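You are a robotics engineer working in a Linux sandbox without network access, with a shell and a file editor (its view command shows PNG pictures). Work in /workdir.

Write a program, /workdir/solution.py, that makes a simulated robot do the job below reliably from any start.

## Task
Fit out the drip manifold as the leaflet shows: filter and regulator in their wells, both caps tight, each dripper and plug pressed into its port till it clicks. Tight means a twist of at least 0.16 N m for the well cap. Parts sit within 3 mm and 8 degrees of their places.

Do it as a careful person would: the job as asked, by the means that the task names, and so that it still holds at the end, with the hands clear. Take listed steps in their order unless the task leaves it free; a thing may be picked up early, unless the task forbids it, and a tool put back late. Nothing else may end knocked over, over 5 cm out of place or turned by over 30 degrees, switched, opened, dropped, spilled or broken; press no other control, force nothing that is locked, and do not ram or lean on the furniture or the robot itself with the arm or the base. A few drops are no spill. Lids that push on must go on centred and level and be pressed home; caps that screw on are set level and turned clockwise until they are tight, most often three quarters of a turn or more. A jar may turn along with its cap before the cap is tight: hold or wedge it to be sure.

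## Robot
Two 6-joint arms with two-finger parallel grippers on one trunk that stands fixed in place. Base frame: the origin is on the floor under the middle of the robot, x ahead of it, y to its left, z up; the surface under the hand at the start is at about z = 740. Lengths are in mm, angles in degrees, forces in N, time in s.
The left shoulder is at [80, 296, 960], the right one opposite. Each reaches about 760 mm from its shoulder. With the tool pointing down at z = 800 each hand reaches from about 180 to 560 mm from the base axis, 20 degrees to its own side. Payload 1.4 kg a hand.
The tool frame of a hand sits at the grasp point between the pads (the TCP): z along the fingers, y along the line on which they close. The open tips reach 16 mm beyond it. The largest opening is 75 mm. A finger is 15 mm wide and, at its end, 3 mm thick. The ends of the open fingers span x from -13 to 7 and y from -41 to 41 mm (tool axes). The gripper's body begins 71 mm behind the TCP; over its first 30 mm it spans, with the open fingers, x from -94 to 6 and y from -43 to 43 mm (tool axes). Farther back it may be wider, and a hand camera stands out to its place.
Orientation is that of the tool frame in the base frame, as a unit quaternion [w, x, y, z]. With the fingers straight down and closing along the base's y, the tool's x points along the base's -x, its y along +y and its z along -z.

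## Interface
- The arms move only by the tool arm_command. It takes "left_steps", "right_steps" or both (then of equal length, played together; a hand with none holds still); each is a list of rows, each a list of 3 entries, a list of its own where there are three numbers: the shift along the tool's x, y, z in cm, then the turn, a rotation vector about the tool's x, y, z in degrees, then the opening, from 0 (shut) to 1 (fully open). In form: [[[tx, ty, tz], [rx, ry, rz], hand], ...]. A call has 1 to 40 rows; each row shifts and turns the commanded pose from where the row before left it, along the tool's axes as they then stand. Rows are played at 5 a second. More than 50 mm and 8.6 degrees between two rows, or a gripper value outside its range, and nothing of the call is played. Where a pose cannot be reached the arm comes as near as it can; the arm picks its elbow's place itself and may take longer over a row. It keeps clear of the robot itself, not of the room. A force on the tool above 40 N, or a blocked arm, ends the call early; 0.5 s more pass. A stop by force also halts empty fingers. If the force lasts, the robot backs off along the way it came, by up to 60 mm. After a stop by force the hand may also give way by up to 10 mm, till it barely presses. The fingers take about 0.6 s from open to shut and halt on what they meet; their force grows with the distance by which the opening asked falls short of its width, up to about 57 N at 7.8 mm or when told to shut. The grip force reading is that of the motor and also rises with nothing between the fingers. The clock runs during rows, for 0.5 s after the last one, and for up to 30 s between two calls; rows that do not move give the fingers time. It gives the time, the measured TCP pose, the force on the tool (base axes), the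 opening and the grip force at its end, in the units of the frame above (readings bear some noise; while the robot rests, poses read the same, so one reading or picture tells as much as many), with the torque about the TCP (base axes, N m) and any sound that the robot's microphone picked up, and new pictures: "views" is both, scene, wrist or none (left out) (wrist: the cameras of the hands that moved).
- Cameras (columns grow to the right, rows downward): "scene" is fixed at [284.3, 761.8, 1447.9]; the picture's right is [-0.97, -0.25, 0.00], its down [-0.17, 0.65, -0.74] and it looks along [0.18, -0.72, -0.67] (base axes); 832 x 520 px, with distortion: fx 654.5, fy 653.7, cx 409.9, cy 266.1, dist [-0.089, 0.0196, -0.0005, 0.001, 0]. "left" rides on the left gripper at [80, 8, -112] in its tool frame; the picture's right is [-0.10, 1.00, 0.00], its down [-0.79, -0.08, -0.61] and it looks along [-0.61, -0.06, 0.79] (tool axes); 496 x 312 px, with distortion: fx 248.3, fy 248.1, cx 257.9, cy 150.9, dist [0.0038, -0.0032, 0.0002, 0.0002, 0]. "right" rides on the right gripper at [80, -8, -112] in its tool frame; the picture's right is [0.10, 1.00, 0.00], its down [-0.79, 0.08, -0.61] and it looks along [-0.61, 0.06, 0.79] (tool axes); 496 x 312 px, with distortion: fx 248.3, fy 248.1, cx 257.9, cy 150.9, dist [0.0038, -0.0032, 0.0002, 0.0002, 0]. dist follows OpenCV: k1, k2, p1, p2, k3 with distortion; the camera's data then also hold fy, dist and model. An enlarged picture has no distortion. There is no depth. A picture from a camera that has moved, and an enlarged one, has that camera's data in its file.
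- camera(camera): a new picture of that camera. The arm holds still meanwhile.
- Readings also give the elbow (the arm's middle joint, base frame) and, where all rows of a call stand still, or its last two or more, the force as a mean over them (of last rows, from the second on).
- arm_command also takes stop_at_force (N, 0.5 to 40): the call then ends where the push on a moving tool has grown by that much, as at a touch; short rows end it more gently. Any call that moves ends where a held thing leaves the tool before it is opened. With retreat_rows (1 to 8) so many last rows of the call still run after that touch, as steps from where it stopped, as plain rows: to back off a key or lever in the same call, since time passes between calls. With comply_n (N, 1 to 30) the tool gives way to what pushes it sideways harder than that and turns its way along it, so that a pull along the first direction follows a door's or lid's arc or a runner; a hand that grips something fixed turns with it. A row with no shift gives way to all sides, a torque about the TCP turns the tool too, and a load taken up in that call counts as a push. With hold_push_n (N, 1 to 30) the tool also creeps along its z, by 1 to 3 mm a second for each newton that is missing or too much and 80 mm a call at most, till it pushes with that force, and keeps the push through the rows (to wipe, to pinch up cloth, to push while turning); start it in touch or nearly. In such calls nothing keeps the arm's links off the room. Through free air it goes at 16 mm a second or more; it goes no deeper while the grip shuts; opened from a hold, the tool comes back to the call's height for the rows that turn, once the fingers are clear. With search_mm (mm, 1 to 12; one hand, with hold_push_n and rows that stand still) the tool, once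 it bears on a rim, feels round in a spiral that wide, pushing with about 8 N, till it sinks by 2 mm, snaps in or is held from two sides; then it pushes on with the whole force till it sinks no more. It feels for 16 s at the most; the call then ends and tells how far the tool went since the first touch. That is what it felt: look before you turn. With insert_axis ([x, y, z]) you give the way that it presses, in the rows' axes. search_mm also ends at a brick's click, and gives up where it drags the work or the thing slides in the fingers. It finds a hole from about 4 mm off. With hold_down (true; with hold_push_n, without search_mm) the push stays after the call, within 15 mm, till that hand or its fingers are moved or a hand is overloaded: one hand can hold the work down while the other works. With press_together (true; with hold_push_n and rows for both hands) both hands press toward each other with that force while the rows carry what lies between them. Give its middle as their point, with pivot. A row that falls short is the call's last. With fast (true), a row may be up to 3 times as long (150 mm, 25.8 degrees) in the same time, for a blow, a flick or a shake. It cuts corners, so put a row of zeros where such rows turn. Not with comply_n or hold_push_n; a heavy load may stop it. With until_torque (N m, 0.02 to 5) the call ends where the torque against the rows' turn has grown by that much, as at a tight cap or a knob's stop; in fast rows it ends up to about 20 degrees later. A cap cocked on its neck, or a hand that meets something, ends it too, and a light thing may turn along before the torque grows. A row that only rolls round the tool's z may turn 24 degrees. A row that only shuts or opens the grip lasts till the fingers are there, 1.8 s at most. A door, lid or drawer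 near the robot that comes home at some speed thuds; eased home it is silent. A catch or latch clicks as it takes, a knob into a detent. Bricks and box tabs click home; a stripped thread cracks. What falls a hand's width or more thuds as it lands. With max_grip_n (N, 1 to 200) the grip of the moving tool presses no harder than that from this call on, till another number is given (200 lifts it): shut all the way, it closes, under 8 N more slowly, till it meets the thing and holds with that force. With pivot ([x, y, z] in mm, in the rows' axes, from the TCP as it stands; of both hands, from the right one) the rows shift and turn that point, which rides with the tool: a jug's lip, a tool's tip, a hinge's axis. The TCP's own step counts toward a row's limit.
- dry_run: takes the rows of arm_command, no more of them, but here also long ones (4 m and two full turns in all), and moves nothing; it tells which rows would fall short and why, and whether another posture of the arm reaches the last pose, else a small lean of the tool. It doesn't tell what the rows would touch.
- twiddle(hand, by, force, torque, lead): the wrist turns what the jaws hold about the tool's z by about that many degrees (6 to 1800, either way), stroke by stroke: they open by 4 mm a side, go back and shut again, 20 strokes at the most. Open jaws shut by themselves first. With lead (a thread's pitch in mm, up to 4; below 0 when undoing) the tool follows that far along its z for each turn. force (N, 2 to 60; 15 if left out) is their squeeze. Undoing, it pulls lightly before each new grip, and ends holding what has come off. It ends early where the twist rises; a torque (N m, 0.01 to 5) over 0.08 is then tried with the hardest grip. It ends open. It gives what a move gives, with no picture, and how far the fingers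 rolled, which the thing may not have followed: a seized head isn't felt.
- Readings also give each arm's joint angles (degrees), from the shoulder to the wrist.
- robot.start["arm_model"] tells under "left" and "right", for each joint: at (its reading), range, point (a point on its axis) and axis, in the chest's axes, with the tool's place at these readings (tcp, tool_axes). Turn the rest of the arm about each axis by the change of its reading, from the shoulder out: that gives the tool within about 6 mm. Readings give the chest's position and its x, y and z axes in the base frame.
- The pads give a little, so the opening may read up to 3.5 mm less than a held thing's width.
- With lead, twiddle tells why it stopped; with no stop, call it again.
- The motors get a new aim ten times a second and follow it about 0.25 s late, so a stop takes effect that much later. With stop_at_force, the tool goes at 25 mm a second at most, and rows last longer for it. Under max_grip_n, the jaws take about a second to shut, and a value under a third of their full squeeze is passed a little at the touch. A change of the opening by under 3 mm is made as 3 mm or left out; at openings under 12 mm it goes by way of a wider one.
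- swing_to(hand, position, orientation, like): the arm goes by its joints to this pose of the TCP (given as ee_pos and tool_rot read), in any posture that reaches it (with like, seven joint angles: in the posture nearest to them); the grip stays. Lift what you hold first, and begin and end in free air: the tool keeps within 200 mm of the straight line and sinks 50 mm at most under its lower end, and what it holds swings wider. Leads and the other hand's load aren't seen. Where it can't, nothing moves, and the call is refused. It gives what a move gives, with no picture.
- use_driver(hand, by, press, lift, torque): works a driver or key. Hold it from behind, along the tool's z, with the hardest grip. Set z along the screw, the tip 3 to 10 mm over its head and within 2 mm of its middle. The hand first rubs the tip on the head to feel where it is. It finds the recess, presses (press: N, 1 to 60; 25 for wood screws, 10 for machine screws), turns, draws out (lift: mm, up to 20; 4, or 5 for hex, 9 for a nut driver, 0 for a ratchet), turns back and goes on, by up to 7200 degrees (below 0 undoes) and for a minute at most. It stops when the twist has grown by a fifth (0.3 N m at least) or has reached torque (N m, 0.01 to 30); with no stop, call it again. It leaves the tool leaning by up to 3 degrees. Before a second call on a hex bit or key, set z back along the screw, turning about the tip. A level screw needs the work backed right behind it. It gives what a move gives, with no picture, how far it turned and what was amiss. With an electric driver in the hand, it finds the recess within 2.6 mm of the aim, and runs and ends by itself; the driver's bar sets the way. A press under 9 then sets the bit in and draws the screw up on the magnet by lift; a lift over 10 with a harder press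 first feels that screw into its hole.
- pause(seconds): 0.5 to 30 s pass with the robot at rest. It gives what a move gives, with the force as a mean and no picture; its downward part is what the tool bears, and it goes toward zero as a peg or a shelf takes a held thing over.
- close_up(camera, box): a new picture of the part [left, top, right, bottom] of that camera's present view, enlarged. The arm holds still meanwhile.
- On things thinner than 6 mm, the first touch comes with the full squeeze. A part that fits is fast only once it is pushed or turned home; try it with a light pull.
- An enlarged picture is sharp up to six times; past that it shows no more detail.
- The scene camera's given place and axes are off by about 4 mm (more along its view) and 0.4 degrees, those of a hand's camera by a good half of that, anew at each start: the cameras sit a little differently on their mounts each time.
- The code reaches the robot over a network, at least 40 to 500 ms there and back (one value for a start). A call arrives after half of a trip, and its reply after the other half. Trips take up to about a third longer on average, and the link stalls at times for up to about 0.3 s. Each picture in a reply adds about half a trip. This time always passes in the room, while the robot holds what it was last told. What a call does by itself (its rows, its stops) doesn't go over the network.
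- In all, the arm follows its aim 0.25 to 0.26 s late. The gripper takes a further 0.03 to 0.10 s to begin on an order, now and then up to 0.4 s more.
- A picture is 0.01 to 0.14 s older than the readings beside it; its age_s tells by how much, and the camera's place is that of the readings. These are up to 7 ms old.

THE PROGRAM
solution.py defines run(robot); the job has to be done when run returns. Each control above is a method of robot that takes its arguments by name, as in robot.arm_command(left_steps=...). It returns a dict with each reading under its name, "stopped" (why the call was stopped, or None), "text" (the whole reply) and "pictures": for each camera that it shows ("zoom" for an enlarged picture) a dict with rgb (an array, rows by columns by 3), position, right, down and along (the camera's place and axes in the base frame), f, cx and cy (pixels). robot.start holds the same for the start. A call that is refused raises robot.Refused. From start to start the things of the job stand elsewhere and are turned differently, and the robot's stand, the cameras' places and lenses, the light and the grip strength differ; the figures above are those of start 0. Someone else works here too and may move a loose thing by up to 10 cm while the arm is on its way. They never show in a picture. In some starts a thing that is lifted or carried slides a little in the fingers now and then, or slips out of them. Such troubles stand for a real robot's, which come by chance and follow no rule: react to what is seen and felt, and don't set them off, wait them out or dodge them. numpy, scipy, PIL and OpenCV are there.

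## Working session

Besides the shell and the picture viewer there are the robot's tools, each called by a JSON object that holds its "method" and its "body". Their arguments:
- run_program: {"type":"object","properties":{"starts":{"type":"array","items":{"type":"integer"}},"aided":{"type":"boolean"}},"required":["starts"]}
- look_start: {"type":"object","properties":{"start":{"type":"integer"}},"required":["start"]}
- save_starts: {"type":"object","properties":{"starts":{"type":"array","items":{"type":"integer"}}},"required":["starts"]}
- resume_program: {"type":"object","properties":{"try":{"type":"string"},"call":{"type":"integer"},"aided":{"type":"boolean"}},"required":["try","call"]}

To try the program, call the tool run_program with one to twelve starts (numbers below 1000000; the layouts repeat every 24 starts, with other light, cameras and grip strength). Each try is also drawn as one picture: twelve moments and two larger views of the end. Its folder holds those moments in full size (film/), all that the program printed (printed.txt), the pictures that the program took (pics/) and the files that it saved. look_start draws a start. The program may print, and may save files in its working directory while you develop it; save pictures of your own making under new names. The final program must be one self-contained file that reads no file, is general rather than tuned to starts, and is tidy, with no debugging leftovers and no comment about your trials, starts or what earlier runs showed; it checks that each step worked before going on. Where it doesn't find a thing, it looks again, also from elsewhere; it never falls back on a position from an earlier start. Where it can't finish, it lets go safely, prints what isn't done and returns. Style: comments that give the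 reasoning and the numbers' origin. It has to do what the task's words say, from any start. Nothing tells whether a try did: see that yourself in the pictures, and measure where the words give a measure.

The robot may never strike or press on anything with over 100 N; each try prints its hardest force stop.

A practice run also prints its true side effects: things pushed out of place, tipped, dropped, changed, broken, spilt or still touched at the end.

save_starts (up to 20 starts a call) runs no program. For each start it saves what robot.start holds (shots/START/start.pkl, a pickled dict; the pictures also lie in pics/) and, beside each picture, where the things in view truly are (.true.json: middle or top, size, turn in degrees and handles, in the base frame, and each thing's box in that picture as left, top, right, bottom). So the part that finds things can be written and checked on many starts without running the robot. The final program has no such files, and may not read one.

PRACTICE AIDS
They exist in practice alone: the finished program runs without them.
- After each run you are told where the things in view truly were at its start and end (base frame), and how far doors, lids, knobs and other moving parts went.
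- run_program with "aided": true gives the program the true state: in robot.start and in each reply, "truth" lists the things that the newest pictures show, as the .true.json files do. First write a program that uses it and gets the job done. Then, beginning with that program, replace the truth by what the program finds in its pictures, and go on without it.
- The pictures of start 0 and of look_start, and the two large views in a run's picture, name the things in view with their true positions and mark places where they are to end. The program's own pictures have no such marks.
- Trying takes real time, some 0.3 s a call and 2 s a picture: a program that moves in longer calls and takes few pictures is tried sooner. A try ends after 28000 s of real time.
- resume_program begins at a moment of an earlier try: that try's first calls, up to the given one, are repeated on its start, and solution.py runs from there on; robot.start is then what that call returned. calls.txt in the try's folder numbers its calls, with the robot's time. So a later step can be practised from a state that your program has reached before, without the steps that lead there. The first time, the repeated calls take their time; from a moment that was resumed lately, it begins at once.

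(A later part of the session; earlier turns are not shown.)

View /workdir/v/ends2.jpg

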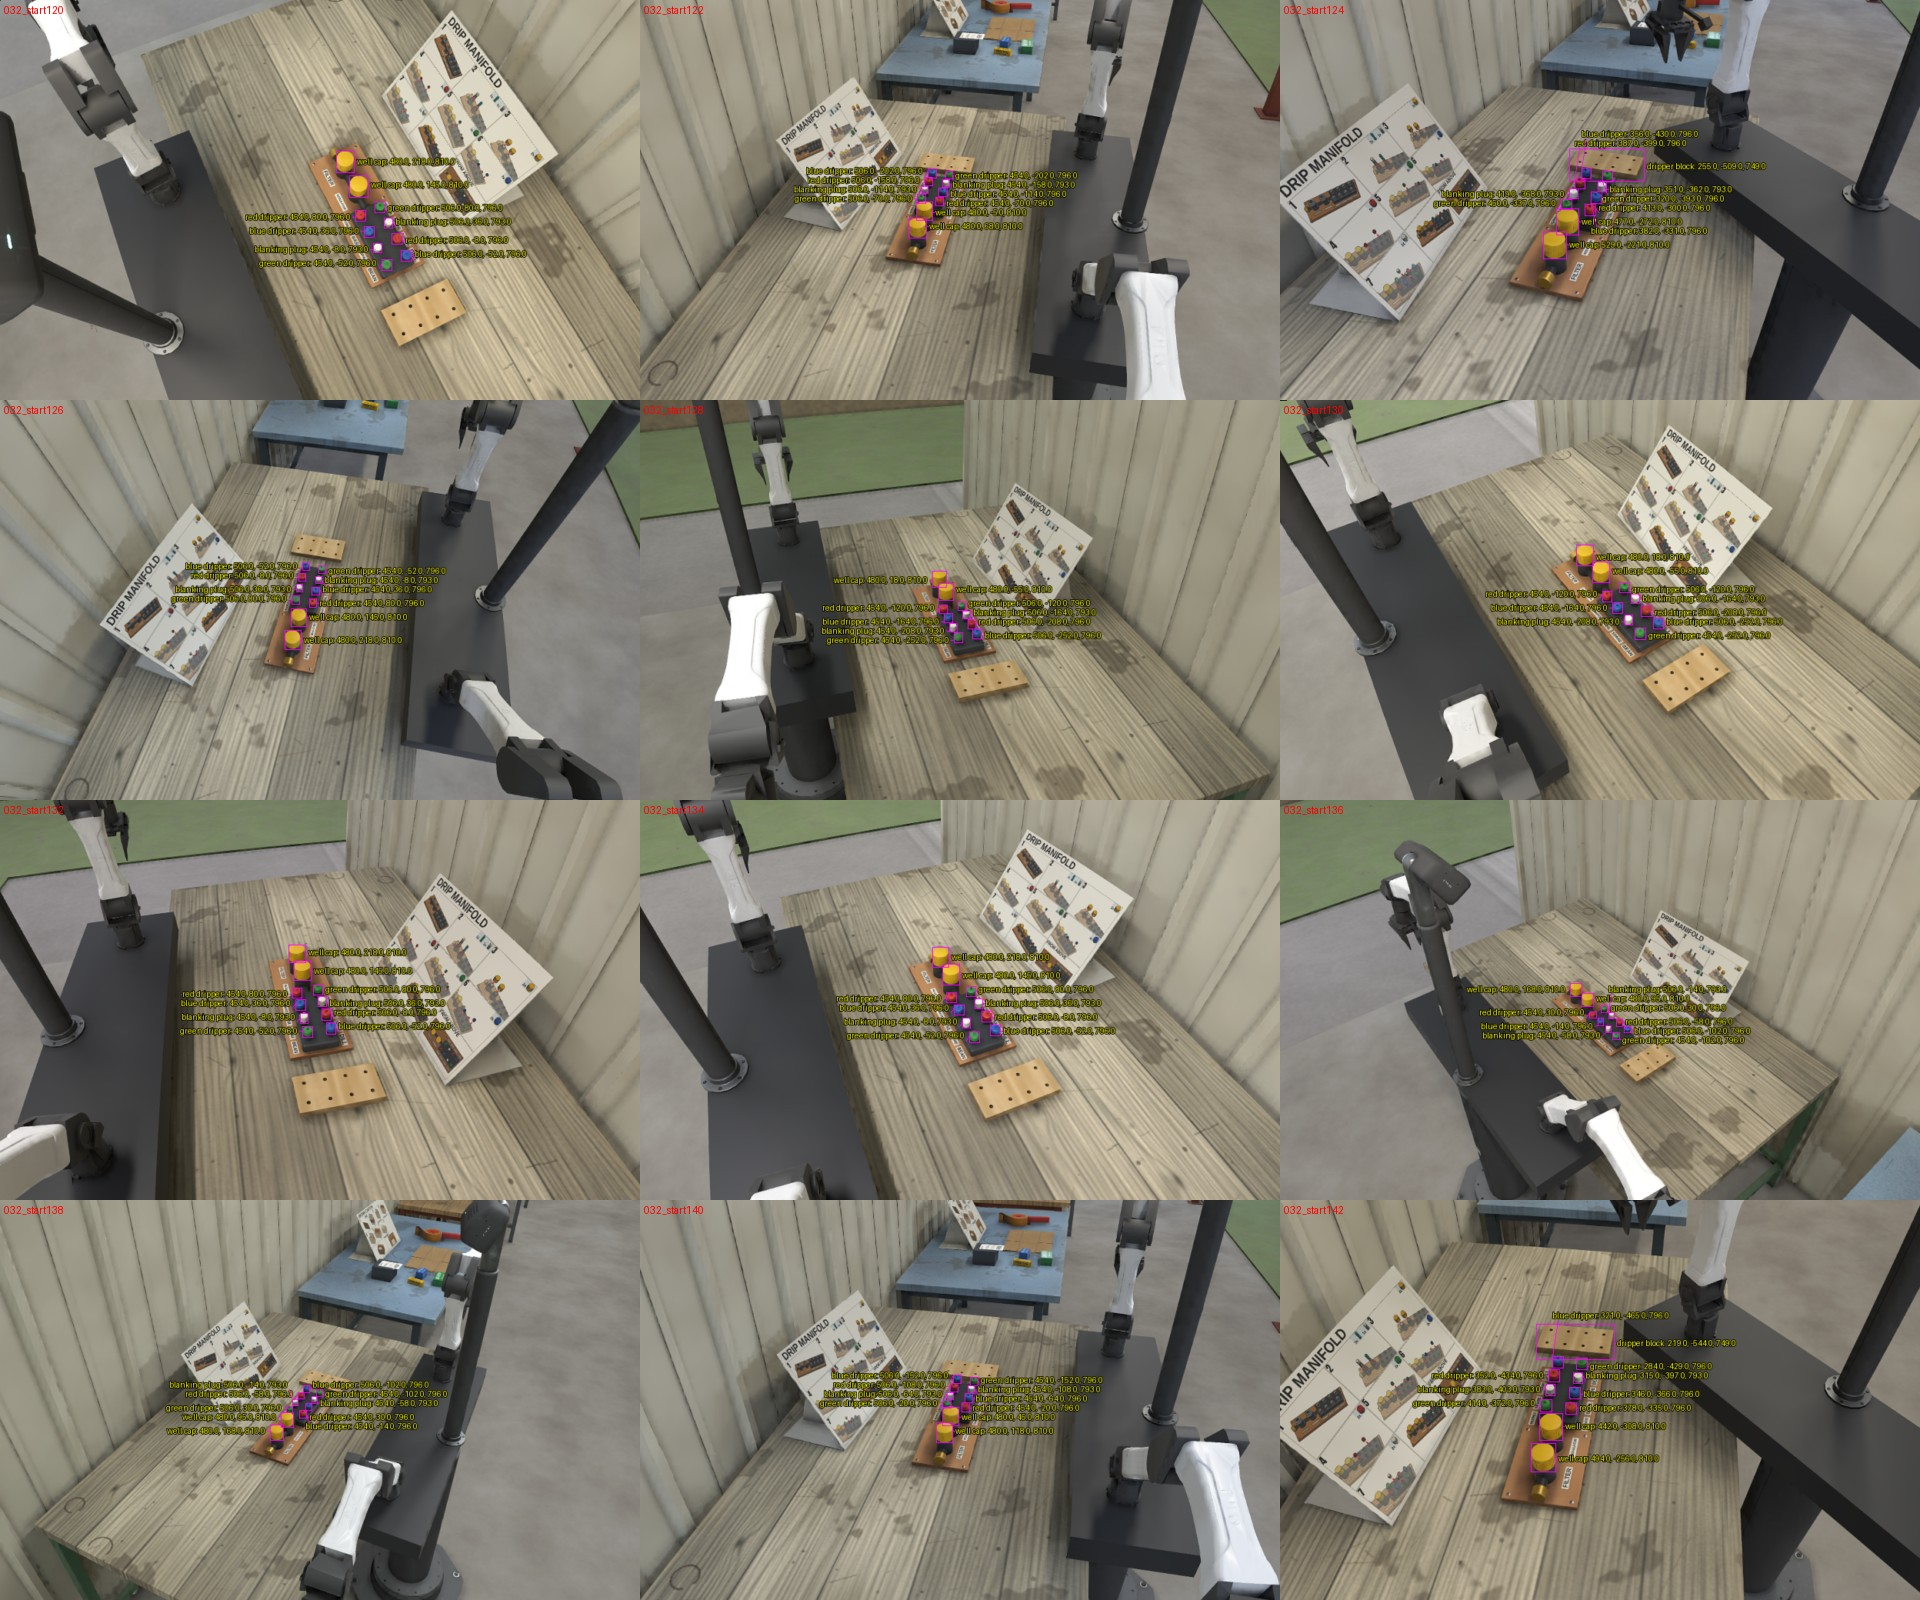

